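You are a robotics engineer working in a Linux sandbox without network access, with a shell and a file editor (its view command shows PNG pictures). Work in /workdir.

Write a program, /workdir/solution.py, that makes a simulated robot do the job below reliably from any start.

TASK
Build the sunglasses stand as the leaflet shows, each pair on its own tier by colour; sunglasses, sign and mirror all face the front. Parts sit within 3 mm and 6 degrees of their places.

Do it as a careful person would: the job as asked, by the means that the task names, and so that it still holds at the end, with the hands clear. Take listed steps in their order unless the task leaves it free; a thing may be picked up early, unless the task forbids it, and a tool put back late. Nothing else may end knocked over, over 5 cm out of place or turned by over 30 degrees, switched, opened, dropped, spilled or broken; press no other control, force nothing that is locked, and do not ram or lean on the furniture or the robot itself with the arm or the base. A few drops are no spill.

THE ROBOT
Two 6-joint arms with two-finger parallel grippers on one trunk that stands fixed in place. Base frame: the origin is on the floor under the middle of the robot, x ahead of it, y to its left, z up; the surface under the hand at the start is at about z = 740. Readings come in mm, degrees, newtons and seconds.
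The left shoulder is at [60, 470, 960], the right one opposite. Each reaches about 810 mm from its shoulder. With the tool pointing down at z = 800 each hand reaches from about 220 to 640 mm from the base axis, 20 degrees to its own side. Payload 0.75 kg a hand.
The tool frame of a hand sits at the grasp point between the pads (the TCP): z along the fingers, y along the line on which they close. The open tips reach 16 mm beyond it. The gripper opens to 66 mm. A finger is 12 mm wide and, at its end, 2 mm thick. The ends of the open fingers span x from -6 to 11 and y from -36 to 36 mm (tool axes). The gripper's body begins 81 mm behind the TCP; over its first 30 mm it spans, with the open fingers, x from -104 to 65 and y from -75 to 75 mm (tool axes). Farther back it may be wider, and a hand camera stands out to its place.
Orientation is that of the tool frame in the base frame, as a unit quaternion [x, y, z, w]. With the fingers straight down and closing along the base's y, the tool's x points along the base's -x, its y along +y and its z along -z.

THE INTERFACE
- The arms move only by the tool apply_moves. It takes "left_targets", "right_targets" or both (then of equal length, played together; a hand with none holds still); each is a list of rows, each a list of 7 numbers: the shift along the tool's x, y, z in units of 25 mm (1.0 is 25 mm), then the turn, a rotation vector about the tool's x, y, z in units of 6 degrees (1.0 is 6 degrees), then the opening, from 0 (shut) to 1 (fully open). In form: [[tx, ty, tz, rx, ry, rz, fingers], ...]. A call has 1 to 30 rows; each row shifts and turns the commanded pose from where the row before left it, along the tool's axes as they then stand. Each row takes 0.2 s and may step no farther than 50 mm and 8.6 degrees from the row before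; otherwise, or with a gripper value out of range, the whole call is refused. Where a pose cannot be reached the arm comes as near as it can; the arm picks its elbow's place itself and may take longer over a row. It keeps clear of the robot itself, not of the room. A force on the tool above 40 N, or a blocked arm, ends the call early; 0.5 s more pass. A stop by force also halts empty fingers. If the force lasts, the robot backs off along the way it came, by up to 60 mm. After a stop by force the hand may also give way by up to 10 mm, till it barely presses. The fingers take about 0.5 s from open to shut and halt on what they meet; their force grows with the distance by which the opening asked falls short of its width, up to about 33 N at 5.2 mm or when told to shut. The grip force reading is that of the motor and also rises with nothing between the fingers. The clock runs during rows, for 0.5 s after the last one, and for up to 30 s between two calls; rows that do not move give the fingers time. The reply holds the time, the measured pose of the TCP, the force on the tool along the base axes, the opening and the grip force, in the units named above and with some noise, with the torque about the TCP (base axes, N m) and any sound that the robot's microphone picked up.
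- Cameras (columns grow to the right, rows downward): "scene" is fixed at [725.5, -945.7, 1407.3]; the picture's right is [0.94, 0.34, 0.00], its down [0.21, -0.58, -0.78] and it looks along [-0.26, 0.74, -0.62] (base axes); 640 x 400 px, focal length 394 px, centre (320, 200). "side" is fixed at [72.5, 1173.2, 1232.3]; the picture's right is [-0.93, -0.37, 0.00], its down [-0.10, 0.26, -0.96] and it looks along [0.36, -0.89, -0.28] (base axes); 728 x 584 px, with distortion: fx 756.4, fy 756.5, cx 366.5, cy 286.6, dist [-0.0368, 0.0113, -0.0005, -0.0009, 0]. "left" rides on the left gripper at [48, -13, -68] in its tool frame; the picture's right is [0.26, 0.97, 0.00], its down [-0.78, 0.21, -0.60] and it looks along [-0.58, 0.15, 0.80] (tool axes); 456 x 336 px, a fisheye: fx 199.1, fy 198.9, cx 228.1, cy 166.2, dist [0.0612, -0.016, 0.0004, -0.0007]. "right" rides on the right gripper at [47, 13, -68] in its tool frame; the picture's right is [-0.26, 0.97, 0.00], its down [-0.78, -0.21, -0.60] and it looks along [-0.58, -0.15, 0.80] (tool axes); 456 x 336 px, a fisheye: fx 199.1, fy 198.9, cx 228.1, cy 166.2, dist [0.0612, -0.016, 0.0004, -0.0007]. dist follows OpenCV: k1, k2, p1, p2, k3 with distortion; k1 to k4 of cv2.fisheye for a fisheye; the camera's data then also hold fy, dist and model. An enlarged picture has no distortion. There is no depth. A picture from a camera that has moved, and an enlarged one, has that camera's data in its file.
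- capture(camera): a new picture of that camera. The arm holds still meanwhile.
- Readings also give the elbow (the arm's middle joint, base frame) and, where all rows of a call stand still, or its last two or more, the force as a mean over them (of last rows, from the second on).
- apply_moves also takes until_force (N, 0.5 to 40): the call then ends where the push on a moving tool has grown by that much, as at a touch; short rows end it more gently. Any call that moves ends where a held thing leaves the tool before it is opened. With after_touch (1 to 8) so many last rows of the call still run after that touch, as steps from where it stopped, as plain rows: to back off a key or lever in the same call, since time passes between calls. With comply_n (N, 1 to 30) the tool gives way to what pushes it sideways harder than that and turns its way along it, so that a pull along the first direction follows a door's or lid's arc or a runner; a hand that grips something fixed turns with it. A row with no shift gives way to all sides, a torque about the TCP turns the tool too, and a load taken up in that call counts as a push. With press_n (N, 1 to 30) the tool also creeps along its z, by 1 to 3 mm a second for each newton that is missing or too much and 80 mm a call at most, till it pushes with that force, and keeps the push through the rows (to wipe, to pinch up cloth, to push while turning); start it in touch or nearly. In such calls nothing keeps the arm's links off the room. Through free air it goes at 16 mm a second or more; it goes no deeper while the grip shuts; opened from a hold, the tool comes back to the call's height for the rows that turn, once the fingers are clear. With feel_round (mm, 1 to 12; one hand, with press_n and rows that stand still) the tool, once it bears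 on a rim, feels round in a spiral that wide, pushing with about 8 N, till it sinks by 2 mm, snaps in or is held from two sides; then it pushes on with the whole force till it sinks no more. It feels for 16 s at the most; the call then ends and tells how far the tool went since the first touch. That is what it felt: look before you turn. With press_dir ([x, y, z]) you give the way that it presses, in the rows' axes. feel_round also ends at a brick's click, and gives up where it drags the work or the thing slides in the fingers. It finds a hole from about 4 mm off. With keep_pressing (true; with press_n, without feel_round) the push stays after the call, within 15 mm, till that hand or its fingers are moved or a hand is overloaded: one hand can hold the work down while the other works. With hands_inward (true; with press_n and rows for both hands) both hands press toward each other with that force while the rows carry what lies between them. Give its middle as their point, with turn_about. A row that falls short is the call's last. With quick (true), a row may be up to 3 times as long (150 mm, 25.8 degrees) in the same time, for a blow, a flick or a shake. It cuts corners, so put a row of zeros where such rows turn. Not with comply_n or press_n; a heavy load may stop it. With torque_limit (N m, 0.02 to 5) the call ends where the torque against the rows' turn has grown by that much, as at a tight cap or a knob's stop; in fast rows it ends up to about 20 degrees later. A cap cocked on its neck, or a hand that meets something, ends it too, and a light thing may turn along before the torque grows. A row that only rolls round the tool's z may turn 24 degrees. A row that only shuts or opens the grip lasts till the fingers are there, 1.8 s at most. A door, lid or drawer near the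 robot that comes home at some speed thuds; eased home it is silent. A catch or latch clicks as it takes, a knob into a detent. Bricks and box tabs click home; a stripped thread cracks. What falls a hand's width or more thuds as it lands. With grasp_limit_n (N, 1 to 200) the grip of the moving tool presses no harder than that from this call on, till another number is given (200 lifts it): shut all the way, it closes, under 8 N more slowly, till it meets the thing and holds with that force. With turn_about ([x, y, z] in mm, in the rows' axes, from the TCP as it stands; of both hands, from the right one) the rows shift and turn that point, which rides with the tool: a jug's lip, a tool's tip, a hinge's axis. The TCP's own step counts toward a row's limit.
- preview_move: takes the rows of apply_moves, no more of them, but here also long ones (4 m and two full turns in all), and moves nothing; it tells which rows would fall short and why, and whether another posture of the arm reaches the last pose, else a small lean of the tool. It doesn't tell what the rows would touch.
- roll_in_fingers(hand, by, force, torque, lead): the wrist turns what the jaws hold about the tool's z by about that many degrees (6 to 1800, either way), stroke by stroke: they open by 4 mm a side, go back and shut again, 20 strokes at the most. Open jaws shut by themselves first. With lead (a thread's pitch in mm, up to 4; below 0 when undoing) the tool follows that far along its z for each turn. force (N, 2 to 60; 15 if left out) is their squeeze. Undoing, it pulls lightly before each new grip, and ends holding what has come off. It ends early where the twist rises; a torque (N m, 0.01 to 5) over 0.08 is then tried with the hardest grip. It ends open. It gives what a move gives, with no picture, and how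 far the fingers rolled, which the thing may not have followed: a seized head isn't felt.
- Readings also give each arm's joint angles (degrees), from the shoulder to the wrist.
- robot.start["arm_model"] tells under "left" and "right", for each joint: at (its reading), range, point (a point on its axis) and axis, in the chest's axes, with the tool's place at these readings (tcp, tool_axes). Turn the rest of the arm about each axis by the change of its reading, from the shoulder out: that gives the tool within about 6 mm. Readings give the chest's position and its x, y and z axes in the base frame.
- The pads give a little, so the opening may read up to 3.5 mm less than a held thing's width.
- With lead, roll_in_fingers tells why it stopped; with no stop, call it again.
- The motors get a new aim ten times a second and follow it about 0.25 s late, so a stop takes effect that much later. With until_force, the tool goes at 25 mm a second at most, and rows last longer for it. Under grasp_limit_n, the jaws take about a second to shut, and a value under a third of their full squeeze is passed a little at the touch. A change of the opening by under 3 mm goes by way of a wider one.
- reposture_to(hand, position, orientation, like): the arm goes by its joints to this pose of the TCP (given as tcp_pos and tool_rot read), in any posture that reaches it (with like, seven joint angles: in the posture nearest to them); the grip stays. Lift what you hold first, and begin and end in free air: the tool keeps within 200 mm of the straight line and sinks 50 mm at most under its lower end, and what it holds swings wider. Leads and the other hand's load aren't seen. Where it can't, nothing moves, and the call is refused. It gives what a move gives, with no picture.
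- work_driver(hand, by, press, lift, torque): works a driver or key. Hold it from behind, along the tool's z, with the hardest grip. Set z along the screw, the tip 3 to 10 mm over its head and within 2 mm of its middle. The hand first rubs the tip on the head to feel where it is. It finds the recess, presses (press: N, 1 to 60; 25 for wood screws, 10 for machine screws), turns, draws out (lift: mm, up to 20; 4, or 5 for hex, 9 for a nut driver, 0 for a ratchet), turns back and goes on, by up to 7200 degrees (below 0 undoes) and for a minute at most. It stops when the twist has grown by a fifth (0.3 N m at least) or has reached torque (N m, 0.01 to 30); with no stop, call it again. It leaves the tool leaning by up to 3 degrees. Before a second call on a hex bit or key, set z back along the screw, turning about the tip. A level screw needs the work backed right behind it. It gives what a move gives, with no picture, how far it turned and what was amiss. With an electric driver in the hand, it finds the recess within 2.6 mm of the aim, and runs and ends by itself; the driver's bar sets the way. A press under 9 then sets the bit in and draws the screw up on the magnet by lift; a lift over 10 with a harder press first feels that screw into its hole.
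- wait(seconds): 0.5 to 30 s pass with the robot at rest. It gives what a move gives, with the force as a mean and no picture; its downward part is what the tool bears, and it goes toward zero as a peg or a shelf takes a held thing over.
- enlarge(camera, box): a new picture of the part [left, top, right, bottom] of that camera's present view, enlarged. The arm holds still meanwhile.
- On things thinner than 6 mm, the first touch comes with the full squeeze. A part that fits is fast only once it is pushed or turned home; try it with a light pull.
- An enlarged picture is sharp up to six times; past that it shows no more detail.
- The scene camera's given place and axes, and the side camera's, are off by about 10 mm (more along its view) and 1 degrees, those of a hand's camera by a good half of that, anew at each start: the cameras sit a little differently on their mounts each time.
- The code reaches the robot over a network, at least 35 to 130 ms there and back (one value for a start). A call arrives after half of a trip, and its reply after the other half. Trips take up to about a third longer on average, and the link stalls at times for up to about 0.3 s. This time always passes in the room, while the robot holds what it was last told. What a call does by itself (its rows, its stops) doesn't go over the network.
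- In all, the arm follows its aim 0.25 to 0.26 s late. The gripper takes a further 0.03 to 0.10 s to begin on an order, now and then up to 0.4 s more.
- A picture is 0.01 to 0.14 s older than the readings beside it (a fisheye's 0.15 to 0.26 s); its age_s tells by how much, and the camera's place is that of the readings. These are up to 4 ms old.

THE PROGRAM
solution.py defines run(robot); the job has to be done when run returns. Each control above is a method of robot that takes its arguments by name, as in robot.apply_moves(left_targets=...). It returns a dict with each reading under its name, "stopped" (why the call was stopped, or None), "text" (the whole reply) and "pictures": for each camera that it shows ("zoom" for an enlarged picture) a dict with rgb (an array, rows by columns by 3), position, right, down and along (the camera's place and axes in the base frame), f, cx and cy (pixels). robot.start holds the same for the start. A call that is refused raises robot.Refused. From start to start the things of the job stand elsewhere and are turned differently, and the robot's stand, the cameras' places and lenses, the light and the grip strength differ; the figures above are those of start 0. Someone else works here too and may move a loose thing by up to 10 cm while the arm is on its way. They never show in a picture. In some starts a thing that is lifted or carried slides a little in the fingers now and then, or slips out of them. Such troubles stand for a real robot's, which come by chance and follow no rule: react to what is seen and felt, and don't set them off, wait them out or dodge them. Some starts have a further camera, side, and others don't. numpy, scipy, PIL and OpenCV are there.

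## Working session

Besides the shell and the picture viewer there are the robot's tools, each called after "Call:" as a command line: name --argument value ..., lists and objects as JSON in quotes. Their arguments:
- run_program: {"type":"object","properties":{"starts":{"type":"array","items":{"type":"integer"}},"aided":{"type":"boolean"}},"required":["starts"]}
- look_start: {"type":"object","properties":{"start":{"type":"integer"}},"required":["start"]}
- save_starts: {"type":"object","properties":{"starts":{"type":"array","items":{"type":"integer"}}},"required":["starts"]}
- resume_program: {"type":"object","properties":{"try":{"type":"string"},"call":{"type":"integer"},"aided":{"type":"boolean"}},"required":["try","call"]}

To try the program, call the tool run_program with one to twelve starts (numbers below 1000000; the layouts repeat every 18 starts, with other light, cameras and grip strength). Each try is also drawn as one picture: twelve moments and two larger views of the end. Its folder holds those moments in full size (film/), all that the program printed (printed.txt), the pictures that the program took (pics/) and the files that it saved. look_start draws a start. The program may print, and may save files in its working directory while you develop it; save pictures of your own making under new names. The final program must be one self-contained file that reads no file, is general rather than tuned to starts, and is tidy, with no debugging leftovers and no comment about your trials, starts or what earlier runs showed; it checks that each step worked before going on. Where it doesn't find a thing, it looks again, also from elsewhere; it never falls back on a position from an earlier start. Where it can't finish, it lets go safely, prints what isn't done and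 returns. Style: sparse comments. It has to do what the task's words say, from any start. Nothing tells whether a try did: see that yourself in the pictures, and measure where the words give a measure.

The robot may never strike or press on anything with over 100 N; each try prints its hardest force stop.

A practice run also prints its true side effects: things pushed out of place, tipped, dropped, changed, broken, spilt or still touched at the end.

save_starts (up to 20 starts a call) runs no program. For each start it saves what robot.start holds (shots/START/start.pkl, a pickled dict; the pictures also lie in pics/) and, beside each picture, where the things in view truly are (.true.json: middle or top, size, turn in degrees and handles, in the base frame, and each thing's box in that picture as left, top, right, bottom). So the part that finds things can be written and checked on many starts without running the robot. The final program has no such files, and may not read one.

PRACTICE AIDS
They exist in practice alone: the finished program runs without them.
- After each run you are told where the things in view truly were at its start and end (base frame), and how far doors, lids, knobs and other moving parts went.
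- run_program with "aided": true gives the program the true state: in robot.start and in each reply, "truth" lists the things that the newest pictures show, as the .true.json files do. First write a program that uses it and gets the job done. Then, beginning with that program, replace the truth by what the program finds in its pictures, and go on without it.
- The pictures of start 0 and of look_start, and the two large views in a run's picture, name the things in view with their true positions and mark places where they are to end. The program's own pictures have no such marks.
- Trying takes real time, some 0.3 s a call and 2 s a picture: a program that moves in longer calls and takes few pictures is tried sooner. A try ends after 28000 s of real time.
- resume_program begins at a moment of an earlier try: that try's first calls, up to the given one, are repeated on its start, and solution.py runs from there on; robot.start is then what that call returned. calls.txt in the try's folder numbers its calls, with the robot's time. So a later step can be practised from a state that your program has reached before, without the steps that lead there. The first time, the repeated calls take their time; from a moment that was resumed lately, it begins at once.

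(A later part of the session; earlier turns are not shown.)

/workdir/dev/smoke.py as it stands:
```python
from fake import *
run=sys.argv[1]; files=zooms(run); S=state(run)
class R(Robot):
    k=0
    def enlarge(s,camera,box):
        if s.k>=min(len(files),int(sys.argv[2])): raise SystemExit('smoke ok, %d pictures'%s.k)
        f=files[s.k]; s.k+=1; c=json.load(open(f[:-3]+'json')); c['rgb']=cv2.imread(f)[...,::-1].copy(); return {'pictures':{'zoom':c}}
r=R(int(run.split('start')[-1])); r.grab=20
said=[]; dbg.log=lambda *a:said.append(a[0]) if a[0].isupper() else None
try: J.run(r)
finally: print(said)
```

```bash
cd /workdir; cat src/i_join.py; cat src/j_job.py
```

```text
from i_hands import *  #D

# ---------------------------------------------------------------- joining

PLAY = {"beam": (0.3, 0.3, 0.1, 0.15, 0.15, 1.3), "sign": (0.3, 0.3, 0.2, 1.5, 0.3, 0.3),
        "mirror": (0.3, 0.3, 0.2, 1.5, 0.3, 0.6), "sunglasses": (1, 1, 0.3, 0.4, 0.4, 0.8)}

TENON_LIGHT = {"temple bar": 0.4, "grooved bar": 1.05}  # the least brightness of a tenon's top against the bar's own


def play_of(part):
    return np.array(PLAY.get(part.kind.split()[-1], (0.25, 0.25, 0.1, 0.2, 0.2, 0.9)))


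def misfit(part):
    return twist(inv(part.parent.T @ part.place) @ part.where())


def seated(part, depth, slack=1.6):
    """Sunglasses lie loose in their groove; the other parts are guided once they are well in."""
    miss = abs(misfit(part))
    if "sunglasses" in part.kind:
        return norm(miss[:2]) < slack and miss[2] < 2.8 and miss[3:].max() < 4
    return norm(miss[:2]) < 3.5 and miss[2] < min(0.4 * depth, 5) and miss[3:].max() < 6


def next_aim(taps):
    """Where to aim after these failed taps, each given by its aim and by where the part came down."""
    spots = lattice(*[np.linspace(-4, 4, 25)] * 2)

    def near(points, sigma):
        return np.exp(-0.5 * (norm(spots - points, axis=-1) / sigma) ** 2)
    chance = np.prod([near(0, 1.2)] + [1 - 0.8 * near(down, 1.1) for _, down in taps], 0)
    best = spots[(near(spots[:, None], 1.1) @ chance).argmax()]
    return best - sum(down - aim for aim, down in taps) / (len(taps) + 0.7)


class Joiner(Hands):
    """Fits parts into the stand."""

    def __init__(self, robot):
        super().__init__(robot)
        self.stand, self.astray = [], False

    def loosen(self):
        """After a touch each part of the stand may lie anywhere within its play."""
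        offsets = [np.clip(misfit(part), -2 * play_of(part), 2 * play_of(part)) for part in self.stand[1:]]
        self.blur(self.stand[:1], on_table(0.7, 0.3))
        for part, offset in zip(self.stand[1:], offsets):
            kept = 1 if "sunglasses" in part.kind else 0.6
            self.tie(part, part.parent, part.place @ nudge(kept * offset), play_of(part))

    def squared(self, T, limit):
        """The pose T turned about its upright, by no more than the limit, to run with the plinth."""
        turn = (heading((inv(T) @ self.stand[0].T)[:3, 0]) + 90) % 180 - 90
        return T @ flat(0, 0, 0, np.clip(turn, -limit, limit))

    def peek(self, arm, goal, height, parent):
        """The posture beside the goal from which the camera sees most of what is to take the held part."""
        points = app(parent.T, parent.shape.edges[:, :3])
        points = points[np.argsort(norm(points - goal[:3, 3] - 15 * Z, axis=1))[:200:2]]
        shifts = np.r_[[0 * X], 45 * spin(2, np.arange(0, 360, 45))[:, :, 0]] + height * Z
        T = goal @ pose(shifts) @ inv(arm.held.T)
        q, ease = reachable(arm, T)
        solids = np.r_[moved(arm.held.shape.screen, arm.held.T), fingers(arm.width, -60).screen]
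        shows = [1 - hidden(app(inv(t @ arm.eye()), points), moved(solids, inv(arm.eye()))).mean() for t in T]
        free = (ease > 0) & (self.obstacles().clearance(arm, q, self.hand(arm)) > 12)
        return q[np.argmax(np.where(free, shows, 0) + 0.05 * (np.arange(len(q)) == 0))]

    def lower(self, arm, goal, heights):
        """Comes down over a pose without ever rising, as a joint that turns back first loses its way."""
        height = (arm.held.where() - goal)[2, 3]
        for i, step in enumerate([*heights, heights[-1], heights[-1]]):
            miss = self.carry(arm, raised(goal, min(step, height - 0.7)))
            height = (arm.held.where() - goal)[2, 3]
            if i >= len(heights) - 1 and (norm(miss[:2]) < 0.9 or height < heights[-1] - 1.2):
                break

    def enter_slot(self, arm, goal, depth):
        """Dips one corner of a tab into its slot, slides it against two walls and rights it there."""
        half = TABS[arm.held.kind]

        def leaning(signs, x, y, z, pitch, roll):
            corner = np.r_[signs * half, -depth]
            R = spin(1, signs[0] * np.degrees(pitch / half[0] / 2)) @ spin(0, -signs[1] * roll)
            return goal @ pose(np.r_[signs * (half + [x, y]), z], R) @ pose(-corner)

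        def ease(signs):
            q, ease = reachable(arm, np.array([leaning(signs, *stage) for stage in stages]) @ inv(arm.held.T))
            return min(ease.min(), self.obstacles().clearance(arm, q[:1], spheres(arm.width, arm))[0])

        stages = ((-4, -half[1], 0, 8, 20), (-4, -half[1], -2.5, 8, 20), (-4, 1.5, -4, 8, 16), (-4, 1, -4.5, 8, 3),
                  (2.5, 0.5, -5, 8, 0), (1.5, 0, -8, 4, 0))
        signs = max(lattice((1, -1), (1, -1)), key=ease)
        self.lower(arm, leaning(signs, *stages[0]), (8, 3))
        for stage in stages[1:]:
            self.carry(arm, leaning(signs, *stage), 0.1, 0)

    def lay_on(self, arm):
        """Nothing guides sunglasses, so they are brought by sight to just over their place; tells whether they are."""
        part = arm.held
        for _ in range(3):
            for _ in range(5):
                miss = self.carry(arm, raised(part.parent.T @ part.place, 1.6))
                if norm(miss[:2]) < 0.65 and abs(miss[2]) < 1:
                    break
            self.check_held(arm, part.parent, around=part.parent.T @ part.place)
            miss = misfit(part)
            dbg.log("  lay", miss)  #D
            if norm(miss[:2]) < 0.9 and miss[2] < 3:
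                break
        return norm(miss[:2]) < 2 and miss[2] < 3.5

    def tenon_shows(self, arm, bar):
        """Whether a tenon fills the bar's hole. The readings cannot tell, as the beam tips under a bar."""
        pic = arm.zoom(app(bar.where(), lattice((-45, 45), (-25, 25), (0, 15))))
        self.age(arm)
        self.blur([bar], IN_GRIP)
        self.track(arm, pic, bar)
        T = self.predict(arm, bar)[0]

        def light(x, z):
            points = app(T, lattice((x - 1, x, x + 1), (-1, 0, 1), (z,)))
            return np.median(sample(pic.colour, pic.project(points)[None])[..., 0]) + 1e-3
        ratio = max(min(light(5.5 * end, z) / light(11.5 * end, 10) for end in (1, -1)) for z in (9.3, 8))
        dbg.log("  tenon %.2f" % ratio)  #D
        return ratio > TENON_LIGHT[bar.kind]

    def press_home(self, arm, depth):
        """Follows up a part that has touched down; tells whether it went home."""
        part = arm.held
        parent, place = part.parent, part.place
        if misfit(part)[2] > max(depth - 2.5, 3):
            return False
        goal = self.squared(self.squared(parent.T, 1.5 * ("bar" in part.kind)) @ place, 1)
        for push in (1, 3, 5):
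            if self.carry(arm, goal, 0.12, push)[2] < 2:
                break
        dbg.log("  home %.1f" % misfit(part)[2])  #D
        return self.tenon_shows(arm, part) if "bar" in part.kind else misfit(part)[2] < 4

    def go_in(self, arm, depth, aim):
        """One try at putting the held part in; tells whether it went home, and where it came down."""
        part = arm.held
        goal = self.squared(part.parent.T @ part.place, 0.4)
        if "sunglasses" in part.kind:
            self.lower(arm, goal, (10, 6.5))
            return self.lay_on(arm), aim
        if part.kind in TABS:
            self.enter_slot(arm, goal @ pose((*aim, 0)), depth)
            return self.press_home(arm, depth), aim
        if "bar" in part.kind:  # a beam that tips takes its tenon outward
            goal = goal @ pose(0.4 * unit(part.place[:3, 3] * Y) @ part.place[:3, :3])
        self.lower(arm, goal @ pose((*aim, 0)), (depth + 5.5, depth + 3))
        down = (inv(goal) @ part.where())[:2, 3]
        self.carry(arm, raised(goal @ pose((*aim, 0)), max(depth - 5, 0)), 0.1, 0)
        return self.press_home(arm, depth), down

    def let_go(self, arm, depth):
        """Opens the hand and looks whether the part sits in its place; if not, grips it again."""
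        part, g, score, tool = arm.held, arm.grip, arm.held.score, arm.tool()
        self.release(arm)
        part.built = True
        self.stand.append(part)
        for rise in (28, 55):
            self.reach(arm, raised(tool, rise), partly=True)
            self.loosen()
            self.blur([part], np.array([1, 1, 1, 1, 1, 1]))
            seen = part in self.watch(arm, part, part.parent, around=part.parent.T @ part.place)
            dbg.log("  RESULT", part.kind, seen, "%.2f %.2f" % (part.score, score), misfit(part))  #D
            clear = seen and (depth > 30 or part.score > 0.72 * min(score, 0.6))
            if clear and seated(part, depth) and ("bar" not in part.kind or self.tenon_shows(arm, part)):
                self.reach(arm, raised(tool, HOVER + 5), partly=True)
                return True
        self.stand.pop().built = False
        if not seen or abs(misfit(part)[3:]).max() > 8:
            self.put(part, raised(part.parent.T @ part.place, depth / 2), np.array([2, 2, 3, 2, 2, 2]))
        self.reach(arm, raised(part.T @ GRIPS[part.kind].poses[g], 8))
        self.close_on(part, arm, g)
        return False

    def check_over(self, arm):
        """Looks at the held part and at its place on the stand."""
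        part = arm.held
        self.loosen()
        return any(seen.built for seen in self.check_held(arm, part.parent, around=part.parent.T @ part.place))

    def insert(self, arm, parent, place, depth):
        """Fits the held part at its place in the parent's frame."""
        part, taps = arm.held, []
        part.parent, part.place = parent, place
        for attempt in range(12):
            if attempt % 4 == 0:
                self.travel(arm, self.peek(arm, parent.T @ place, depth + 28, parent))
                if not self.check_over(arm):
                    self.astray = True
                    raise Trouble("the stand is not where it was")
                self.carry(arm, raised(parent.T @ place, depth + 20), 0.5)
            self.carry(arm, raised(parent.T @ place, depth + 10))
            self.check_held(arm, parent, around=parent.T @ place)
            dbg.checkpoint(self, "enter")  #D
            aim = next_aim(taps)
            home, down = self.go_in(arm, depth, aim)
            dbg.log("  try", attempt, home, aim, down)  #D
            if home and self.let_go(arm, depth):
                return
            taps.append((aim, down))
            self.lift(arm, depth + 18 - misfit(part)[2], 0.3)
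            self.loosen()
        raise Trouble("the %s does not go in" % part.kind)

    def inspect(self, part):
        """Looks at a part of the stand from several sides; tells whether it showed."""
        seen = 0
        self.blur([part], on_table(2, 1))
        for slope, skip, arm in itertools.product((60, 35), (0, 3), self.arms):
            if seen < 2 and self.view(app(part.T, 25 * Z), 210, slope, skip, [arm]):
                seen += part in self.watch(arm, part, part.parent)
        dbg.log("INSPECT", part.kind, seen, misfit(part))  #D
        return seen > 0

    def reseat(self, part):
        """Grips sunglasses that have crept and lays them anew; tells whether a hand could get at them."""
        grips = GRIPS[part.kind]
        costs = self.costs(part.kind, part.T, self.obstacles(part), only=grips.widths > 5, away=behind)
        if np.isinf(costs.min()):
            return False
        a, g = np.argwhere(costs == costs.min())[0]
        dbg.log("RESEAT", part.kind, costs.min())  #D
        arm = self.arms[a]
        self.grasp(part, arm, g, away=behind)
        try:
            self.check_held(arm, part.parent)
            self.lay_on(arm)
        finally:
            self.release(arm)
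            self.reach(arm, behind(arm.tool(), HOVER), 0.3, partly=True)
        return True

    def find_stand(self):
        """Finds the plinth afresh, should it have been moved, and with it all that stands on it."""
        plinth, parts = self.stand[0], self.parts
        for skip in range(3):
            if not (arm := self.view(plinth.T[:3, 3], 380, 25 * skip, skip)):
                continue
            pic = arm.zoom(frame(arm, plinth.T[:3, 3], 210))
            self.age(arm)
            self.parts = [part for part in parts if not part.built]
            found = self.search(arm, pic, [("plinth", np.eye(4))], in_workspace)
            self.parts = parts
            if found:
                dbg.log("STAND", twist(inv(plinth.T) @ found[0].T))  #D
                self.tie(plinth, found[0], np.eye(4), np.zeros(6))
                for part in self.stand[1:]:
                    self.tie(part, part.parent, part.place, play_of(part))
                return
        self.blur(self.stand, on_table(10, 4))
        self.scan(plinth.T[:3, 3], 300, 50)
from i_join import *  #D

# ---------------------------------------------------------------- the job

RESTAGE, HANDOVER = 50, 110
OVERHANG = Shape().block(0, 30.5, 0, 60, 166, 145, 1, 1, ANY).done()  # where the tiers stand over the table


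def stand_at(T):
    poses = [T]
    for _, parent, place, _ in STEPS[1:]:
        poses.append(poses[parent] @ pose(place))
    return [(SHAPES[step[0]], T) for step, T in zip(STEPS, poses)]


def turns(kind):
    return np.array([np.eye(4), HALF_TURN][:2 if SHAPES[kind].period == 180 else 1])


def track_between(start, end):
    n = 2 + int(norm((end - start)[:3, 3]) / 25)
    return pose(np.linspace(start[:3, 3], end[:3, 3], n), start[:3, :3])


def ferrying(site):
    """Whether the stand leaves free the stretch of table that both arms reach."""
    return norm(site[:2, 3] - [330, 0]) > 230


def detours(kind, placing, ferry):
    """What it costs each arm to get on from each grip: by setting the part down, and by passing it over."""
    grips, onward = GRIPS[kind], placing
    for _ in range(3):
        taken = onward + np.where(grips.skews, np.inf, grips.costs)
        passed = np.array([np.where(grips.shareable, costs, np.inf).min(1) for costs in taken[::-1]]) + HANDOVER
        retaken = np.where(grips.upright, taken, np.inf).min(None if ferry else 1, keepdims=True)
        parked = np.where(grips.upright, retaken + RESTAGE, np.inf) + np.zeros((2, 1))
        onward = np.min([placing, parked, passed], 0)
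    return parked, passed


class Job(Joiner):
    def __init__(self, robot):
        super().__init__(robot)
        self.site, self.mishaps = None, (Trouble, robot.Refused, ValueError)

    def loose(self, kind=None):
        return [p for p in self.parts if not p.built and p.kind in PINCHES and kind in (None, p.kind)]

    def fixtures(self, more=()):
        return Obstacles([(p.shape, p.T) for p in self.parts if p.kind in ("holder", "leaflet")] + [*more])

    def placing(self, kind, goal, obstacles, depth):
        """What each grip of each arm costs at the goal."""
        grips = GRIPS[kind]
        costs = [self.costs(kind, T, obstacles, depth + 30, grips.firm) for T in goal @ turns(kind)]
        return np.min(costs, 0) - grips.costs

    def in_the_way(self, site):
        """The things that stand on the plinth's way to the site, too near it, or where the tiers will hang over."""
< truncated lines 319-372 >
...ER)]
        z = TABLE + max(1 - (app(inv(part.T), tips[:, :3])[:, 2] - 1.25 * tips[:, 3]).min(), 0)
        spots = pose(RNG.uniform((290, -700, z), (680, 500, z), (6000, 3)), spin(2, RNG.uniform(0, 360, 6000)))
        spots = spots[reachable(arm, spots @ inv(part.T))[1] > 6]
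        ahead = onward + grips.costs + 20 * (1 + grips.poses[:, 2, 2])
        ahead = np.min([np.where(reachable(self.arms[a], spots @ grips.poses[g])[1] > 8, ahead[a, g], np.inf)
                        for a in (0, 1) for g in np.argsort(ahead[a])[:12]], 0)
        outline = app(spots, part.shape.edges[::len(part.shape.edges) // 40, :3])
        room = np.where(outline[..., 0].min(1) > 255, later.distance(outline, table=False), 0)
        if part.shuns:
            room[norm((spots - part.shuns.T)[:, :2, 3], axis=1) < 250] = 0
        bound = 0.02 * norm((spots - part.where())[:, :2, 3], axis=1) + np.where(room > 14, 0.8 * (50 - room), np.inf)
        best, chosen = np.inf, None
        for n, i in enumerate(np.argsort(bound + ahead)[:200]):
            cost = bound[i] + access(arm, (spots[i] @ inv(part.T))[None], np.array([arm.wide]), now, HOVER)[0]
            if cost < best and (n < 15 or chosen is None):
                retaking = self.costs(part.kind, raised(spots[i], TABLE - z), later, only=np.isfinite(onward))
                cost += (retaking + onward).min()
                best, chosen = (cost, spots[i]) if cost < best else (best, chosen)
        if chosen is None:
            raise Trouble("there is no room to set the %s down" % part.kind)
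        dbg.log("PARK", part.kind, chosen[:2, 3], round(best))  #D
        self.set_down(arm, chosen)

    def holding(self):
        """The arm that holds a part which can be set down, if any."""
        return next((arm for arm in self.arms if arm.held and GRIPS[arm.held.kind].upright[arm.grip]), None)

    def busy(self):
        """What it costs each arm to take hold of something."""
        return np.array([[np.inf if arm.held else 0] for arm in self.arms])

    def blockers(self, part, price, *spared):
        """The fewest loose parts that have to go for a fair price, which is reckoned without the parts it is given."""
        gone = [p for p in self.loose() if p is not part and p not in spared and p.kind in MOVABLE]
        fair = price(gone).min() + 2 * RESTAGE
        if np.isinf(fair):
            self.unsure += [part] * (part.kind in MOVABLE)
            raise Trouble("the %s is out of reach" % part.kind)
        if price([]).min() < fair:
            return []
        for other in sorted(gone, key=lambda p: -norm((p.T - part.T)[:3, 3])):
            if price([p for p in gone if p is not other]).min() < fair:
                gone.remove(other)
        for other in gone:
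            other.shuns = part
        dbg.log("BLOCKERS", part.kind, [p.kind for p in gone])  #D
        return gone

    def take(self, parts, onward=None, *spared):
        """Picks up the one of these parts that costs least, with what each grip costs afterwards, or one in its way."""
        def price(part, gone=()):
            ahead = np.where(GRIPS[part.kind].upright, 0, np.inf) if onward is None else onward
            costs = self.costs(part.kind, part.T, self.obstacles(part, *gone), only=np.isfinite(ahead))
            return costs + ahead + self.busy()
        part = min(parts, key=lambda p: min(price(p).min(), 1000 + price(p, self.loose()).min()))
        blockers = self.blockers(part, lambda gone: price(part, gone), *spared)
        if blockers:
            return self.take(blockers, None, part, *spared)
        costs = price(part) + 8 * self.setbacks * RNG.random(len(GRIPS[part.kind].costs))
        a, g = np.argwhere(costs == costs.min())[0]
        self.pick(part, self.arms[a], g)

    def set_aside(self, parts):
        if not self.holding():
            self.take(parts)
        self.park(self.holding())

    def cut_off(self):
        """The loose parts that the growing stand would keep the hands from."""
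        stand, kinds = stand_at(self.site), [step[0] for step in STEPS]

        def price(part, steps):
            return self.costs(part.kind, part.T, self.fixtures(stand[:steps]), only=GRIPS[part.kind].upright).min()
        return [part for part in self.loose() if part.kind not in SLOTS
                and price(part, len(kinds) - 1 - kinds[::-1].index(part.kind)) > price(part, len(self.stand)) + RESTAGE]

    def bring(self, kind, goal, depth):
        """Gets a part of this kind into a hand so that it can go to the goal; tells the arm and the part's turn."""
        grips, ferry = GRIPS[kind], ferrying(self.site)
        for _ in range(10):
            if (arm := self.holding()) and arm.held.kind != kind:
                self.park(arm)
                continue
            arm = next((arm for arm in self.arms if arm.held), None)
            if arm and arm.held.kind != kind:
                self.put_away(arm)
                raise Trouble("a hand had to be freed for the %s" % kind)
            bare = self.placing(kind, goal, self.obstacles(*self.loose()), depth)

            def price(gone):
                costs = self.placing(kind, goal, self.obstacles(*gone), depth)
                return costs[np.isfinite(bare).any(1)].min(1, initial=np.inf).sum()
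            if not arm and (blockers := self.blockers(self.stand[0], price)):
                self.take(blockers)
                self.park(self.holding())
                continue
            placing = self.placing(kind, goal, self.obstacles(), depth)
            parked, passed = detours(kind, placing, ferry)
            onward = np.min([placing, parked, passed], 0)
            if not (arm or self.loose(kind)):
                raise Trouble("the %s has gone" % kind)
            if not arm:
                self.take([part for part in self.loose(kind) if part.parent] or self.loose(kind), onward)
                continue
            a, g = self.arms.index(arm), arm.grip
            T = raised(goal, 2.5) @ turns(kind) @ inv(arm.held.T)
            direct = access(arm, T, np.full(len(T), arm.wide), self.obstacles(), depth + 30, -3)
            firm = grips.firm[g] and slip(inv(grips.squared[g]), arm.held.T)[0] < 10
            if firm and direct.min() < min(parked[a, g], passed[a, g], 1000) + 20:
                return arm, turns(kind)[direct.argmin()]
            if parked[a, g] < passed[a, g]:
                self.park(arm, np.minimum(placing, passed))
            else:
                self.hand_over(arm, onward[1 - a] + grips.costs)
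        raise Trouble("no way to bring the %s" % kind)

    def turn_holder(self):
        """Where the sign or the mirror is out of reach, the holder is turned and drawn in a little by the sign."""
        sign, holder, grips = self.the("sign"), self.the("holder"), GRIPS["sign"]
        others, apart = self.obstacles(sign), self.obstacles(*map(self.the, ("holder", *SLOTS)))

        def price(move):
            around = self.obstacles(*self.loose(), holder, more=[(SHAPES["holder"], move @ holder.T)])
            return sum(self.costs(kind, move @ self.the(kind).T, around, only=GRIPS[kind].firm).min() for kind in SLOTS)
        if price(np.eye(4)) < 75:
            return
        options, arm = [], min(self.arms, key=lambda arm: norm(arm.shoulder - sign.T[:3, 3]))
        for skew, far, turn in lattice((0, -10, 10, -20, 20), (0, 15, 30), (0, -45, 45)):
            turned = about(sign.T[:3, 3], skew)
            move = pose(far * spin(2, heading(arm.shoulder - sign.T[:3, 3]) + turn)[:, 0]) @ turned
            cost = sum(access(arm, T @ sign.T @ grips.poses, grips.openings + 0.5 * abs(skew), others, HOVER)
                       for T in (turned, move)) + np.where(grips.firm, 0, np.inf)
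            room = apart.distance(app(move @ holder.T, holder.shape.edges[:, :3]), table=False)
            total = price(move) + 0.3 * (cost.min() + far + abs(skew)) + 5 * max(5 - room, 0)
            options.append((total, cost.argmin(), move, skew))
        cost, g, move, skew = min(options, key=lambda option: option[0])
        dbg.log("HOLDER", price(np.eye(4)), cost, skew, (move @ holder.T - holder.T)[:2, 3])  #D
        if cost < price(np.eye(4)):
            self.drag(sign, arm, g, move @ sign.T, skew)

    def lay_plinth(self):
        plinth = self.the("plinth")

        def price(gone=()):
            costs = np.maximum.accumulate([self.costs("plinth", T, self.obstacles(plinth, *gone)) for T in track])
            return costs[1:] + 20 * np.arange(len(track) - 1)[::-1, None, None] + self.busy()
        self.site = self.choose_site()
        for _ in range(16):
            track = track_between(plinth.T, self.site)
            if self.holding() or self.in_the_way(self.site):
                self.set_aside(self.in_the_way(self.site))
            elif norm((self.site - plinth.T)[:3, 3]) < 10:
                break
            elif blockers := self.blockers(plinth, price):
                self.set_aside(blockers)
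            else:
                i, a, g = np.argwhere((costs := price()) == costs.min())[0]
                self.drag(plinth, self.arms[a], g, track[i + 1])
                self.site = self.choose_site()
        plinth.built, self.site = True, plinth.T
        self.stand.append(plinth)

    def add_part(self, kind, parent, place, depth):
        dbg.checkpoint(self, kind)  #D
        parent, plinth = self.stand[parent], self.stand[0]
        place = (np.eye(4) if parent.T[:3, 0] @ plinth.T[:3, 0] > 0 else HALF_TURN) @ pose(place)
        arm, turn = self.bring(kind, parent.T @ place, depth)
        self.insert(arm, parent, place @ turn, depth)

    def review(self):
        """Sunglasses may creep while the stand grows, so each pair is looked at once more; tells what is amiss."""
        faults = []
        for part in [part for part in self.stand[::-1] if "sunglasses" in part.kind]:
            for attempt in range(4):
                seen = self.inspect(part)
                if not seen or seated(part, 5, 2.1) or attempt == 3 or not self.reseat(part):
                    break
            if not (seen and seated(part, 5, 3)):
                faults.append("the %s do not lie right" % part.kind)
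        return ", ".join(faults)

    def put_away(self, arm):
        """Lets go of the held part just over a free spot, however it is held."""
        part, obstacles = arm.held, self.obstacles()
        spots = lattice(range(320, 620, 20), range(-660, 500, 20), (TABLE,))
        down = pose(spots, pointing(heading(spots - arm.shoulder), 0))
        hang = max(TABLE - app(down[0] @ part.T, part.shape.corners)[:, 2].min(), 16)
        T = raised(down, hang + (12 if part.unseen else 4))
        q, ease = reachable(arm, T)
        room = obstacles.distance(app(T, part.shape.radius * lattice((-1, 0, 1), (-1, 0, 1), (0,))), 20, False)
        room = np.minimum(room, obstacles.clearance(arm, q, self.hand(arm), False))
        T = T[np.where(ease > 8, 0.02 * norm((T - arm.tool())[:, :2, 3], axis=1) - room, np.inf).argmin()]
        self.travel(arm, arm.joints(raised(T, 60)))
        self.reach(arm, T, 0.3)
        self.forget(part)
        arm.jaws(OPEN)
        self.lift(arm, 80)

    def look_again(self, arm):
        """Tells whether the held part shows against another background."""
        self.travel(arm, arm.home)
        arm.held.unseen = not self.find_in_hand(arm)
        return not arm.held.unseen

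    def recover(self):
        """After a mishap: finds out what the hands hold, lifts them clear and looks for what is missing."""
        for arm in self.arms:
            if arm.held:
                arm.jaws(0)
                if arm.width < 1:
                    self.forget(arm.held)
            if self.obstacles().clearance(arm, arm.q[None], self.hand(arm))[0] < 25:
                self.back_off(arm)
            if arm.held and (self.setbacks == 5 or arm.held.unseen and not self.look_again(arm)):
                self.put_away(arm)
        if self.astray:
            self.find_stand()
            self.astray, self.site = False, self.stand[0].T
            if len(self.stand) == 1:
                self.stand.pop().built = False
        if self.setbacks == 3 and (arm := self.holding()):
            self.park(arm)

    def back_off(self, arm):
        """Draws the hand away by the clearer way: straight up or, if it is empty, along the fingers."""
        def gap(away):
            q = arm.joints(away(arm.tool(), np.array([8, 16, 28, 45])))
            return self.obstacles().clearance(arm, q, self.hand(arm)).sum()
        away = raised if arm.held else max(raised, behind, key=gap)
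        self.reach(arm, away(arm.tool(), 45), 0.3, partly=True)

    def advance(self):
        """Takes the next step of the leaflet."""
        if not self.stand:
            if not self.drawn & set(SLOTS):
                self.turn_holder()
            return self.lay_plinth()
        for _ in range(8):
            if any(arm.held for arm in self.arms) or not (parts := self.cut_off()):
                break
            self.set_aside(parts)
        self.add_part(*STEPS[len(self.stand)])

    def build(self):
        """Works through the job, recovering from setbacks; tells why it gave up, if it did."""
        while self.setbacks < 9:
            try:
                if self.setbacks:
                    self.recover()
                if not self.surveyed:
                    self.survey()
                    dbg.save(self, "survey")  #D
                    dbg.checkpoint(self, "start")  #D
                self.find_missing()
                if lacking := [kind for kind in PINCHES if self.missing(kind)]:
                    return "not found: " + ", ".join(lacking)
                if len(self.stand) == len(STEPS):
                    dbg.checkpoint(self, "review")  #D
                    return self.review()
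                self.advance()
                self.setbacks = 0
            except self.mishaps as trouble:
                dbg.log("TROUBLE", trouble, "" if isinstance(trouble, Trouble) else dbg.trace())  #D
                self.setbacks, reason = self.setbacks + 1, str(trouble)
                print("Setback:", reason)
        return reason

    def withdraw(self):
        for arm in self.arms:
            try:
                if arm.held:
                    self.put_away(arm)
                if self.obstacles().clearance(arm, arm.q[None], self.hand(arm))[0] < 25:
                    self.back_off(arm)
                self.travel(arm, arm.home, False)
            except self.mishaps as trouble:
                print("While withdrawing:", trouble)


def run(robot):
    robot = dbg.Counted(robot)  #D
    job = Job(robot)
    reason = job.build()
    job.withdraw()
    dbg.save(job)  #D
    if reason:
        left = ", ".join(step[0] for step in STEPS[len(job.stand):])
        print("Not done: %s. Still to fit: %s." % (reason, left or "nothing"))
```

```bash
cd /workdir; cp -r src bak_ctx11a; cd dev; (OMP_NUM_THREADS=1 timeout 400 python smoke.py 030_start160 25 2>&1 | tail -5) & (OMP_NUM_THREADS=1 timeout 500 python fake.py "[16]" 2>&1 | tail -5); wait
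```

```text
['MOUNT', 'MOUNT']
smoke ok, 25 pictures
16 cpu 36 robot 1086 picks 25 [330.  -2.]  (teL0) (poR0) plR27 siL18 beR0 tbR-27 gbR27 yeL9 poL0 beR9 tbR27 gbR-36 (teL0) teL18 poR9 beR18 (tbR45s) tbR36 (gbR-36s) gbR0 piL-45 poR-18 caR45 miL9 PASS miR90
```

```bash
cd /workdir; cat src/h_cell.py src/i_hands.py
```

```text
from g_plan import *  #D
import dbg  #D

# ---------------------------------------------------------------- looking and moving

RESTS = {kind: SHAPES[kind].rests() for kind in PINCHES if kind != "plinth"}
MOVABLE = set(RESTS) - set(SLOTS)
SLID = np.array([2.1, 0.35, 2.1, 1, 3.5, 0.9])


def in_workspace(xy):
    return (abs(xy - [540, -60]) < [340, 720]).all(1)


def frame(arm, target, half):
    """The corners of a square round the target that faces the arm's camera."""
    return target + half * lattice((-1, 1), (-1, 1), (0,)) @ arm.camera()[:3, :3].T


class Cell(World):
    """The two arms at the table: they look, find things and move without touching them."""

    def __init__(self, robot):
        super().__init__([Arm(robot, "right"), Arm(robot, "left")])
        self.lost, self.drawn, self.unsure, self.surveyed, self.setbacks = [], set(), [], False, 0
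        for arm in self.arms:
            arm.home = arm.ik(pose((310, arm.side * 540, 1040), pointing(arm.side * 15, 0)))

    def obstacles(self, *but, more=(), **others):
        things = [(part.shape, part.T) for part in self.parts if not part.hand and part not in but]
        return Obstacles(things + [*more], **others)

    def hand(self, arm):
        return spheres(max(arm.opening, arm.width), arm, arm.held and (arm.held.shape, arm.held.T))

    def other(self, arm):
        return self.arms[arm is self.arms[0]]

    def travel(self, arm, goal, alone=True):
        """Takes an arm to a posture by a free way; unless both are to work together, the other makes room."""
        other = self.other(arm)
        if alone and abs(other.q - other.home).max() > 5:
            self.travel(other, other.home, False)
        if arm.adrift:
            arm.anchor()
        path = route(arm, goal, self.obstacles(balls=limb(other, other.q, self.hand(other))), self.hand(arm))
        if not path:
            raise Trouble("no free way for the %s arm" % arm.name)
        if arm.move(path):
            raise Trouble("the %s arm was stopped on its way" % arm.name)

    def reach(self, arm, T, pace=0.5, push=None, partly=False):
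        """Moves the tool to the pose T in a straight line or, with partly, as far that way as it can go."""
        here = arm.tool()
        way = twist(inv(here) @ T)
        n = 1 + int(max(norm(way[:3]) / (6 if partly else 12), norm(way[3:]) / 4))
        q, ease = reachable(arm, np.array([here @ nudge(way * (i + 1) / n) for i in range(n)]))
        q = q[np.minimum.accumulate(ease) > (-5 if partly else -9)]
        if len(q) < n and not partly:
            raise Trouble("out of the %s arm's reach" % arm.name)
        if len(q) and arm.move(q[(len(q) + 1) % 2::2] if partly else q, pace, push):
            raise Trouble("the %s arm was stopped" % arm.name)

    def lift(self, arm, height, pace=0.5):
        self.reach(arm, raised(arm.tool(), height), pace, partly=True)

    def look(self, arm, points, *first):
        """Takes a picture of these points and refines the poses of the known parts in it; tells which fitted."""
        pic = arm.zoom(points)
        self.age(arm)
        middle, fits, absent = np.mean(points, 0), {}, []
        nearest = sorted(self.parts, key=lambda p: norm(app(p.where(), p.shape.centre) - middle))
        for part in [*first, *(p for p in nearest if p not in first and p.hand in (None, arm))]:
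            cam = app(self.predict(arm, part)[0], part.shape.edges[::9, :3])
            if len(fits) < 7 and (pic.inside(pic.project(cam)) & (cam[:, 2] > 15)).mean() > 0.25 * (part not in first):
                fits[part] = fit = self.track(arm, pic, part)
                plain = fit.expected > 0.5 and np.median(cam[:, 2]) < 430 and part.kind not in ("holder", "leaflet")
                if plain and not (fit.good or part.built or part.hand) and fit.score < 0.3 and fit.fill < 0.75:
                    absent.append(part)
        dbg.looked(self, arm, pic, fits)  #D
        for part in absent:
            self.forget(part)
        if any(self.missing(kind) for kind in SHAPES):
            self.discover(arm, pic)
        return [part for part, fit in fits.items() if fit.good]

    def track(self, arm, pic, part):
        """Fits a part where it should be, and also a little farther off if it is held or may have been moved."""
        fit = self.fit(arm, pic, part)
        if part.hand or (not fit.good and not part.built and fit.expected > 0.4):
            before = self.cov.copy()
            slid = SLID * (np.array([3, 1, 3, 1, 3, 1]) if fit.weakest < 0.2 else 1) if fit.good else 3 * SLID
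            self.blur([part], slid if part.hand else on_table(9, 7))
            wider = self.fit(arm, pic, part)
            better = wider.score * wider.n > 1.02 * fit.score * fit.n + 2 and wider.strain < 3
            if wider.good and (better if fit.good else wider.score > 0.42):
                dbg.log("  wider", part.kind, fit.good and twist(inv(fit.T) @ wider.T), "%.2f %d" % (fit.score, fit.n))  #D
                fit = wider
            else:
                self.cov = before
        if fit.good:
            self.absorb(arm, part, fit)
        if part.kind in SLOTS and fit.score > 0.45 and fit.facing < -0.3 and not (part.hand or part.built):
            dbg.log("  flip", part.kind)  #D
            self.tie(part, part, HALF_TURN, on_table(0.5, 0.5))
        return fit

    def forget(self, part):
        dbg.log("  forget", part.kind, part.where()[:3, 3])  #D
        if part in self.parts:
            self.lost.append(part.where()[:3, 3])
            self.parts.remove(part)
        if part.hand:
            part.hand.held = None

    def view(self, target, distance, slope=0, skip=0, arms=None):
        """Takes the better placed arm to where it sees the target; tells which, or None."""
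        obstacles = self.obstacles()
        options = [(cost + 15 * (arm.side * target[1] < 0) + 40 * bool(arm.held), arm, q) for arm in arms or self.arms
                   for cost, q in itertools.islice(viewpoints(arm, target, distance, obstacles, self.hand(arm), slope),
                                                   skip, skip + 1)]
        if not options:
            return None
        _, arm, q = min(options, key=lambda option: option[0])
        self.travel(arm, q)
        return arm

    def scan(self, target, distance=330, slope=0, skip=0, span=0.58):
        arm = self.view(target, distance, slope, skip)
        if arm:
            self.look(arm, frame(arm, target, span * distance))

    def discover(self, arm, pic):
        """Looks for missing parts: upright at first, and lying in any way once something has been lost."""
        wanted = [(kind, rest) for kind in SHAPES if self.missing(kind) and kind != "holder"
                  for rest in [pose((0, 0, HOLDER_TOP * (kind in SLOTS))), *RESTS.get(kind, []) * bool(self.lost)]]
        found = self.search(arm, pic, wanted, in_workspace, PROPPED * bool(self.lost))
        for part in [part for part in found if part.kind in SLOTS and part.T[2, 2] > 0.9][:1]:
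            self.place_holder(part)
        self.unsure += [part for part in found if self.lost and part.kind in RESTS
                        and not (part.kind in SLOTS and part.T[2, 2] > 0.9)]
        dbg.found(self, arm, pic, found)  #D

    def identify(self, part):
        """Looks from several sides which way up a part lies that may have fallen, and whether it lies flat."""
        kind, shape, size = part.kind, part.shape, part.shape.high - part.shape.low
        flipped = [part.T @ pose(shape.centre, R) @ pose(-shape.centre) for R in Rotation.create_group("O").as_matrix()
                   if abs(abs(R @ size) - size).max() < 3 and (shape.period == 360 or R[0].sum() > 0)]

        def height(T):
            return app(T, shape.corners)[:, 2].min() - TABLE

        def alike(rest, T):
            up = max(rest[2, :3] @ T[2, :3], (rest @ HALF_TURN)[2, :3] @ T[2, :3] * (shape.period == 180))
            return up > 0.9 and abs(rest[2, 2] - T[2, 2]) < 0.4
        poses = [lying(T, rest) for T in flipped for rest in (np.eye(4), *RESTS[kind]) if alike(rest, T)]
        level = np.arange(len(poses) + len(flipped)) < len(poses)
        poses += [raised(T, max(-height(T), 0)) for T in flipped]
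        doubts = [on_table(7, 5) + PROPPED * (not flat) for flat in level]
        evidence, scores = np.zeros((2, len(poses)))
        for slope, skip in ((15, 0), (50, 1), (40, 4)):
            if not (arm := self.view(app(part.T, shape.centre), 130 + shape.radius, slope, skip)):
                continue
            pic = arm.zoom(app(part.T, shape.corners), 0.08)
            self.age(arm)
            self.parts.remove(part)
            for i, T in enumerate(poses):
                root = adjoint(inv(T) @ pose(app(T, shape.centre))) * doubts[i]
                fit = self.fit(arm, pic, Part(kind, shape, T, None), root @ root.T)
                if fit.good and height(arm.camera() @ fit.T) > -3.5:
                    poses[i], doubts[i] = arm.camera() @ fit.T, 0.4 * doubts[i]
                    evidence[i] += (fit.score - 0.2) * fit.fill * np.sqrt(fit.extent) * (1 if level[i] else 0.9)
                    scores[i] = max(scores[i], fit.score)
            self.parts.append(part)
            best = evidence.argmax()
            self.put(part, poses[best], doubts[best] + 1)
            dbg.looked(self, arm, pic, {part: self.fit(arm, pic, part)})  #D
        dbg.log("IDENTIFY", kind, evidence, level.sum(), scores.round(2).tolist(), part.T[2])  #D
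        rest = max(np.eye(4), *RESTS[kind], key=lambda rest: rest[2, :3] @ part.T[2, :3])
        if scores.max() < 0.42:
            self.forget(part)
        elif rest[2, :3] @ part.T[2, :3] > 0.998:
            self.put(part, lying(part.T, rest), on_table(3, 2))
        else:
            self.put(part, raised(part.T, max(-height(part.T), 0)), np.array([3, 3, 2, 2, 2, 2]))

    def the(self, kind):
        return next((part for part in self.parts if part.kind == kind), None)

    def place_holder(self, part):
        """The holder stands under the sign or the mirror, with the other of the two in its second slot."""
        holder = self.the("holder") or self.add("holder", part.T, np.ones(6))
        self.tie(holder, part, inv(SLOTS[part.kind]), on_table(0.5, 0.5))
        for kind in set(SLOTS) - {part.kind} - self.drawn:
            self.tie(self.the(kind) or self.add(kind, part.T, np.ones(6)), holder, SLOTS[kind], on_table(0.5, 0.5))

    def calibrate(self, arm):
        """Looks at the fingers, half shut and open; against a poor background, again from elsewhere."""
        for turn in (0, 20, -20):
            seen = []
            for opening in (24, OPEN):
                arm.jaws(opening)
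                seen.append(self.locate_camera(arm, arm.enlarge([120, 60, 336, 276])))
            dbg.log("MOUNT", arm.name, seen, arm.cal[MOUNT])  #D
            if all(seen):
                return
            self.travel(arm, arm.home + [turn, 0, 0, 0, 0, 0])

    def survey(self):
        for arm in self.arms:
            self.calibrate(arm)
        for x, y in [(360, 330), (380, 110), (560, 110), (560, 350)]:
            self.scan(np.array([x, y, TABLE + 15]))
        for y in (240, 450, 0, -250, -500):
            if self.missing("leaflet"):
                self.scan(np.array([740, y, TABLE + 130]), 500, 65, span=0.7)
        for x, y in [(560, -110), (360, -130), (350, -350), (370, -550), (530, -520), (520, -320), (690, -520),
                     (690, -310), (690, -110)]:
            self.scan(np.array([x, y, TABLE + 15]))
        for part in [part for part in self.parts if part.score < 0.55 and part.kind in MOVABLE]:
            if part in self.parts and any(self.missing(kind) for kind in RESTS):
                self.parts.remove(part)  # it may have been taken for a part like it
                self.scan(part.T[:3, 3], 290)
        self.surveyed = True

    def find_missing(self):
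        """Looks for what is missing, first near where it was lost, then all over and from other sides."""
        spots = lattice((330, 490, 650), range(450, -601, -175), (TABLE + 15,))
        near = np.r_[self.lost[-1][:2] if self.lost else (400, 500), TABLE + 15]
        spots = sorted(spots, key=lambda spot: norm(spot - near))
        ways = ((330, 0, 0), (300, 40, 1), (420, 50, 2))
        looks = [(spot, *way) for some in ([near], spots[:4], spots[4:]) for way in ways for spot in some]
        for look in looks:
            while self.unsure:
                if (part := self.unsure.pop()) in self.parts and not (part.hand or part.built):
                    self.identify(part)
            if not any(self.missing(kind) for kind in SHAPES):
                return
            self.scan(*look)
from h_cell import *  #D

# ---------------------------------------------------------------- picking and placing

GRIPS = {kind: Grips(kind) for kind in PINCHES}
HOVER = 55
IN_GRIP = np.array([0.7, 0.15, 0.7, 0.3, 1.5, 0.3])


def slip(before, after):
    """How far a held part has gone between the fingertips, and how far it has turned."""
    return norm(twist(pose(-PINCH) @ after @ inv(before) @ pose(PINCH)).reshape(2, 3), axis=1)


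class Hands(Cell):
    """Picks parts up, slides them, sets them down and passes them from hand to hand."""

    def costs(self, kind, T, obstacles, rise=HOVER, only=True, away=raised):
        """What each grip of each arm costs on a part that lies at T."""
        grips, margin = GRIPS[kind], -3 * (self.setbacks > 3)
        costs = np.full((2, len(grips.costs)), np.inf)
        for arm, row, some in zip(self.arms, costs, np.broadcast_to(only, costs.shape)):
            row[some] = access(arm, T @ grips.poses[some], grips.openings[some], obstacles, rise, margin, away)
        return costs + grips.costs

    def watch(self, arm, part, *others, around=None):
        points = np.r_[app(part.where(), part.shape.corners), frame(arm, app(part.where(), part.shape.centre), 35)]
        if around is not None:
            points = np.r_[points, app(around, lattice((-45, 45), (-45, 45), (-25, 10)))]
        return self.look(arm, points, part, *others)

    def find_in_hand(self, arm):
        """Looks for the held part where it may have slid down or turned between the fingers; tells whether it shows."""
        part, down, options = arm.held, -arm.tool()[2, :3] * [1, 0, 1], []
        pic, held = arm.zoom(frame(arm, app(arm.tool(), PINCH), 70)), part.T
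        for far, turn in lattice((0, 12, 24, 36), (0, -20, 20, -40, 40)):
            self.put(part, pose(PINCH + far * down, spin(1, turn)) @ pose(-PINCH) @ held, 2 * SLID, arm)
            fit = self.fit(arm, pic, part)
            if fit.good and fit.score > 0.45 and fit.weakest > 0.22 and fit.strain < 3:
                options.append(((fit.score - 0.3) * np.sqrt(fit.extent), part.T, fit))
        _, T, fit = max(options, key=lambda option: option[0], default=(0, held, None))
        self.put(part, T, 2 * SLID, arm)
        if fit:
            self.absorb(arm, part, fit)
        dbg.log("INHAND", part.kind, slip(held, part.T), sorted(round(o[0], 1) for o in options)[::-1][:6], arm.width)  #D
        dbg.looked(self, arm, pic, {part: self.fit(arm, pic, part)})  #D
        return bool(fit)

    def check_held(self, arm, *others, around=None):
        part, before = arm.held, arm.held.T
        self.blur([part], IN_GRIP)
        seen = self.watch(arm, part, *others, around=around)
        part.unseen = part not in seen and not (arm.width > 1 and self.find_in_hand(arm))
        if part.unseen:
            raise Trouble("the %s does not show in the hand" % part.kind)
        if slip(before, part.T).max() > 12:
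            raise Trouble("the %s has slid in the fingers" % part.kind)
        return seen

    def close_on(self, part, arm, g, skew=0):
        """Takes the open hand the last way to a grip and shuts it; a skewed hand turns the part square to the pads."""
        grips = GRIPS[part.kind]
        grip, width, opening = grips.squared[g], grips.widths[g], arm.opening
        point = app(grip, PINCH)
        for _ in range(4):
            self.reach(arm, part.T @ about(point, skew) @ grip, 0.3)
            miss = app(inv(part.T) @ arm.tool(), PINCH) - point
            dbg.log("  at grip", miss)  #D
            if norm(miss[:2]) < 2 and abs(miss[2]) < 1.2:
                break
        arm.jaws(0)
        dbg.log("  width", arm.width, width)  #D
        if not -4.5 < arm.width - width < 2 + 0.4 * abs(skew) or arm.width < 1:
            arm.jaws(opening)
            raise Trouble("the fingers missed the %s" % part.kind)
        shift = app(inv(arm.tool()) @ part.T, point) - PINCH
        left = np.sign(skew) * np.clip(3 * (arm.width - width + 0.8), 0, abs(skew))
        doubt = np.array([2, 0.3, 2, 0.6, 2, 0.6]) + abs(skew) * np.array([0.05, 0.02, 0.03, 0.1, 0.05, 0.1])
        self.put(part, pose(shift * [1, 0, 1]) @ inv(about(point, left) @ grip), doubt, arm)
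        arm.held, arm.grip, arm.wide, part.unseen = part, g, opening, False

    def grasp(self, part, arm, g, skew=0, away=raised):
        """Takes the open hand to a part by sight and grips it."""
        grips = GRIPS[part.kind]
        dbg.log("GRASP", part.kind, arm.name, g, part.T[:3, 3], "tilt", np.degrees(np.arcsin((part.T @ grips.poses[g])[2, 0])).round(), "skew", grips.skews[g], "at", app(grips.poses[g], PINCH))  #D
        grip = about(app(grips.poses[g], PINCH), skew) @ grips.poses[g]
        arm.opening = grips.openings[g] + 0.5 * abs(skew)
        self.travel(arm, arm.joints(away(part.T @ grip, HOVER)))
        self.blur([part], on_table(1, 1))
        if part not in self.watch(arm, part):
            if not part.built:
                self.forget(part)
            raise Trouble("the %s is not where it was" % part.kind)
        cost = access(arm, (part.T @ grip)[None], np.array([arm.opening]), self.obstacles(part), HOVER, -4, away)
        if np.isinf(cost[0]):
            raise Trouble("the %s has moved" % part.kind)
        self.reach(arm, away(part.T @ grip, 25))
        self.reach(arm, away(part.T @ grip, 5 + 0.4 * abs(grips.skews[g])))
        if part not in self.watch(arm, part) and part not in self.parts:
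            raise Trouble("the %s has gone" % part.kind)
        self.close_on(part, arm, g, skew + grips.skews[g])

    def draw_out(self, arm):
        """Takes the part just gripped sideways from under whatever it would catch on when lifted."""
        part, tool = arm.held, arm.tool()
        points, obstacles = app(part.where(), part.shape.edges[::3, :3]), self.obstacles(self.the("holder"))

        def gap(*shifts):
            return obstacles.distance(points + np.array(shifts)[:, None], table=False).min()

        def cost(shift):
            rising = gap(*(shift + np.outer(range(10, 91, 8), Z)))
            return norm(shift) + 12 * max(min(beside - 1, 5) - min(rising, gap(shift / 2 + 3 * Z)), 0)
        beside = gap(3 * Z)
        shifts = np.array([far * spin(2, way)[:, 0] for far, way in lattice((0, 15, 30, 45), range(0, 360, 30))])[11:]
        q, ease = reachable(arm, pose(shifts + 3 * Z) @ tool)
        free = (ease > -2) & (obstacles.clearance(arm, q, spheres(arm.width, arm), False) > 4)
        caught = part.kind not in SLOTS and cost(shifts[0]) > 15
        if caught and free.any() and norm(shift := min(shifts[free], key=cost)):
            dbg.log("DRAW", part.kind, shift, cost(shifts[0]), cost(shift))  #D
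            self.lift(arm, 3, 0.3)
            self.reach(arm, pose(shift + 3 * Z) @ tool, 0.3)

    def pick(self, part, arm, g):
        self.grasp(part, arm, g)
        self.drawn.add(part.kind)
        self.draw_out(arm)
        self.lift(arm, HOVER - 10)
        self.check_held(arm)
        dbg.log("  held", twist(pose(-PINCH) @ part.T @ GRIPS[part.kind].squared[g] @ pose(PINCH)))  #D

    def carry(self, arm, goal, pace=0.2, push=None):
        """Takes the held part to a pose; tells by how much the readings miss it."""
        self.reach(arm, goal @ inv(arm.held.T), pace, push)
        miss = twist(inv(goal) @ arm.held.where())
        dbg.log("  carry", " " if push is None else "T", miss, arm.force)  #D
        return miss

    def release(self, arm):
        part, T = arm.held, arm.held.where()
        arm.jaws(arm.wide)
        arm.held = None
        self.put(part, T, np.array([2, 2, 2, 1, 1, 1.5]))
        return part

    def drag(self, part, arm, g, goal, skew=0):
        """Slides a part over the table in the grip, without lifting it."""
        self.grasp(part, arm, g, skew)
        lead = np.zeros(3)
        try:
            for _ in range(4):
                self.carry(arm, pose(lead) @ goal, 0.15, 0)
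                miss = (goal - part.where())[:3, 3] * [1, 1, 0]
                lead += 0.8 * miss
                if norm(miss) < 4 or norm(lead) > 40:
                    break
        finally:
            arm.relax()
            self.release(arm)
            height = TABLE + HOLDER_TOP * (part.kind in SLOTS)
            self.put(part, flat(*part.T[:2, 3], height, heading(part.T[:3, 0])), on_table(4, 4))
            if part.kind in SLOTS:
                self.place_holder(part)
        self.lift(arm, HOVER)
        self.watch(arm, part)

    def set_down(self, arm, goal):
        self.travel(arm, arm.joints(raised(goal, 35) @ inv(arm.held.T)))
        self.check_held(arm)
        self.carry(arm, raised(goal, 6))
        self.carry(arm, goal, push=0)
        part = self.release(arm)
        self.put(part, flat(*part.T[:2, 3], TABLE, heading(part.T[:3, 0])), on_table(3, 2))
        self.lift(arm, HOVER)
        self.watch(arm, part)

    def meeting(self, giver, costs):
        """A pose in the air for the held part and a grip on it for the other hand, given what each grip costs."""
        part, taker, obstacles = giver.held, self.other(giver), self.obstacles()
        grips, own = GRIPS[part.kind], spheres(giver.wide, giver)
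        own = Obstacles([], (app(inv(part.T), own[:, :3]), own[:, 3]), ROOM[:0])
        hands = np.array([spheres(opening, taker) for opening in grips.openings])
        gaps = own.distance(app(behind(grips.poses, np.array([[0], [20], [45]])), hands[..., :3]), hands[..., 3]).min(0)
        costs = np.where((gaps > 7) & (grips.skews == 0), costs + 2 * np.maximum(25 - gaps, 0), np.inf)
        T = pose(RNG.uniform((300, -200, 850), (540, 200, 1150), (5000, 3)), Rotation.random(5000, RNG).as_matrix())

        def effort(arm, tools):
            q, ease = reachable(arm, behind(tools, np.array([[0], [45]])))
            ease = np.where(abs(q[0] - q[1]).max(1) < 30, ease.min(0), -1)
            return q, np.where(ease > 3, 1.5 * np.maximum(20 - ease, 0) + 15 * (1 + tools[:, 2, 2]), np.inf)

        q, cost = effort(giver, T @ inv(part.T))
        rows = np.flatnonzero(np.isfinite(cost))
        rows = rows[obstacles.clearance(giver, q[:, rows], self.hand(giver)).min(0) > 35]
        best = (np.inf,)
        for g in np.argsort(costs)[:60]:
            if costs[g] < best[0]:
                other_q, total = effort(taker, T[rows] @ grips.poses[g])
                total += cost[rows] + costs[g]
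                for i in np.argsort(total)[:6]:
                    arms = Obstacles([], limb(giver, q[0, rows[i]], spheres(giver.wide, giver)[-len(BODY):]))
                    if (total[i] < best[0] and obstacles.clearance(taker, other_q[:, i], hands[g]).min() > 35
                            and arms.clearance(taker, other_q[:, i], hands[g][-len(BODY):]).min() > 25):
                        best = total[i], q[0, rows[i]], g
        if np.isinf(best[0]):
            raise Trouble("no way to pass the %s to the other hand" % part.kind)
        dbg.log("PASS", part.kind, giver.name, round(best[0]), "gap", gaps[best[2]].round(), giver.tool(best[1])[:3, 3], "at", app(grips.poses[best[2]], PINCH))  #D
        return best[1:]

    def hand_over(self, giver, costs):
        part, taker = giver.held, self.other(giver)
        q, g = self.meeting(giver, costs)
        self.travel(giver, q)
        self.check_held(giver)
        hold, grip, taker.opening = part.T, GRIPS[part.kind].poses[g], GRIPS[part.kind].openings[g]
        self.put(part, part.where(), np.array([5, 5, 5, 2, 2, 2]))
        giver.held = None
        try:
            self.travel(taker, taker.joints(behind(part.T @ grip, 45)), False)
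            for distance in (22, 4):
                if part not in self.watch(taker, part):
                    raise Trouble("the %s does not show in the other hand" % part.kind)
                self.reach(taker, behind(part.T @ grip, distance), 0.3)
            self.close_on(part, taker, g)
        except Trouble:
            if part not in self.parts:
                self.parts.append(part)
                self.lost.pop()
            self.put(part, hold, IN_GRIP, giver)
            giver.held = part
            self.reach(taker, behind(taker.tool(), 25))
            raise
        giver.jaws(giver.wide)
        self.reach(giver, behind(giver.tool(), 45), 0.3)
        self.travel(giver, giver.home, False)
        self.check_held(taker)
```

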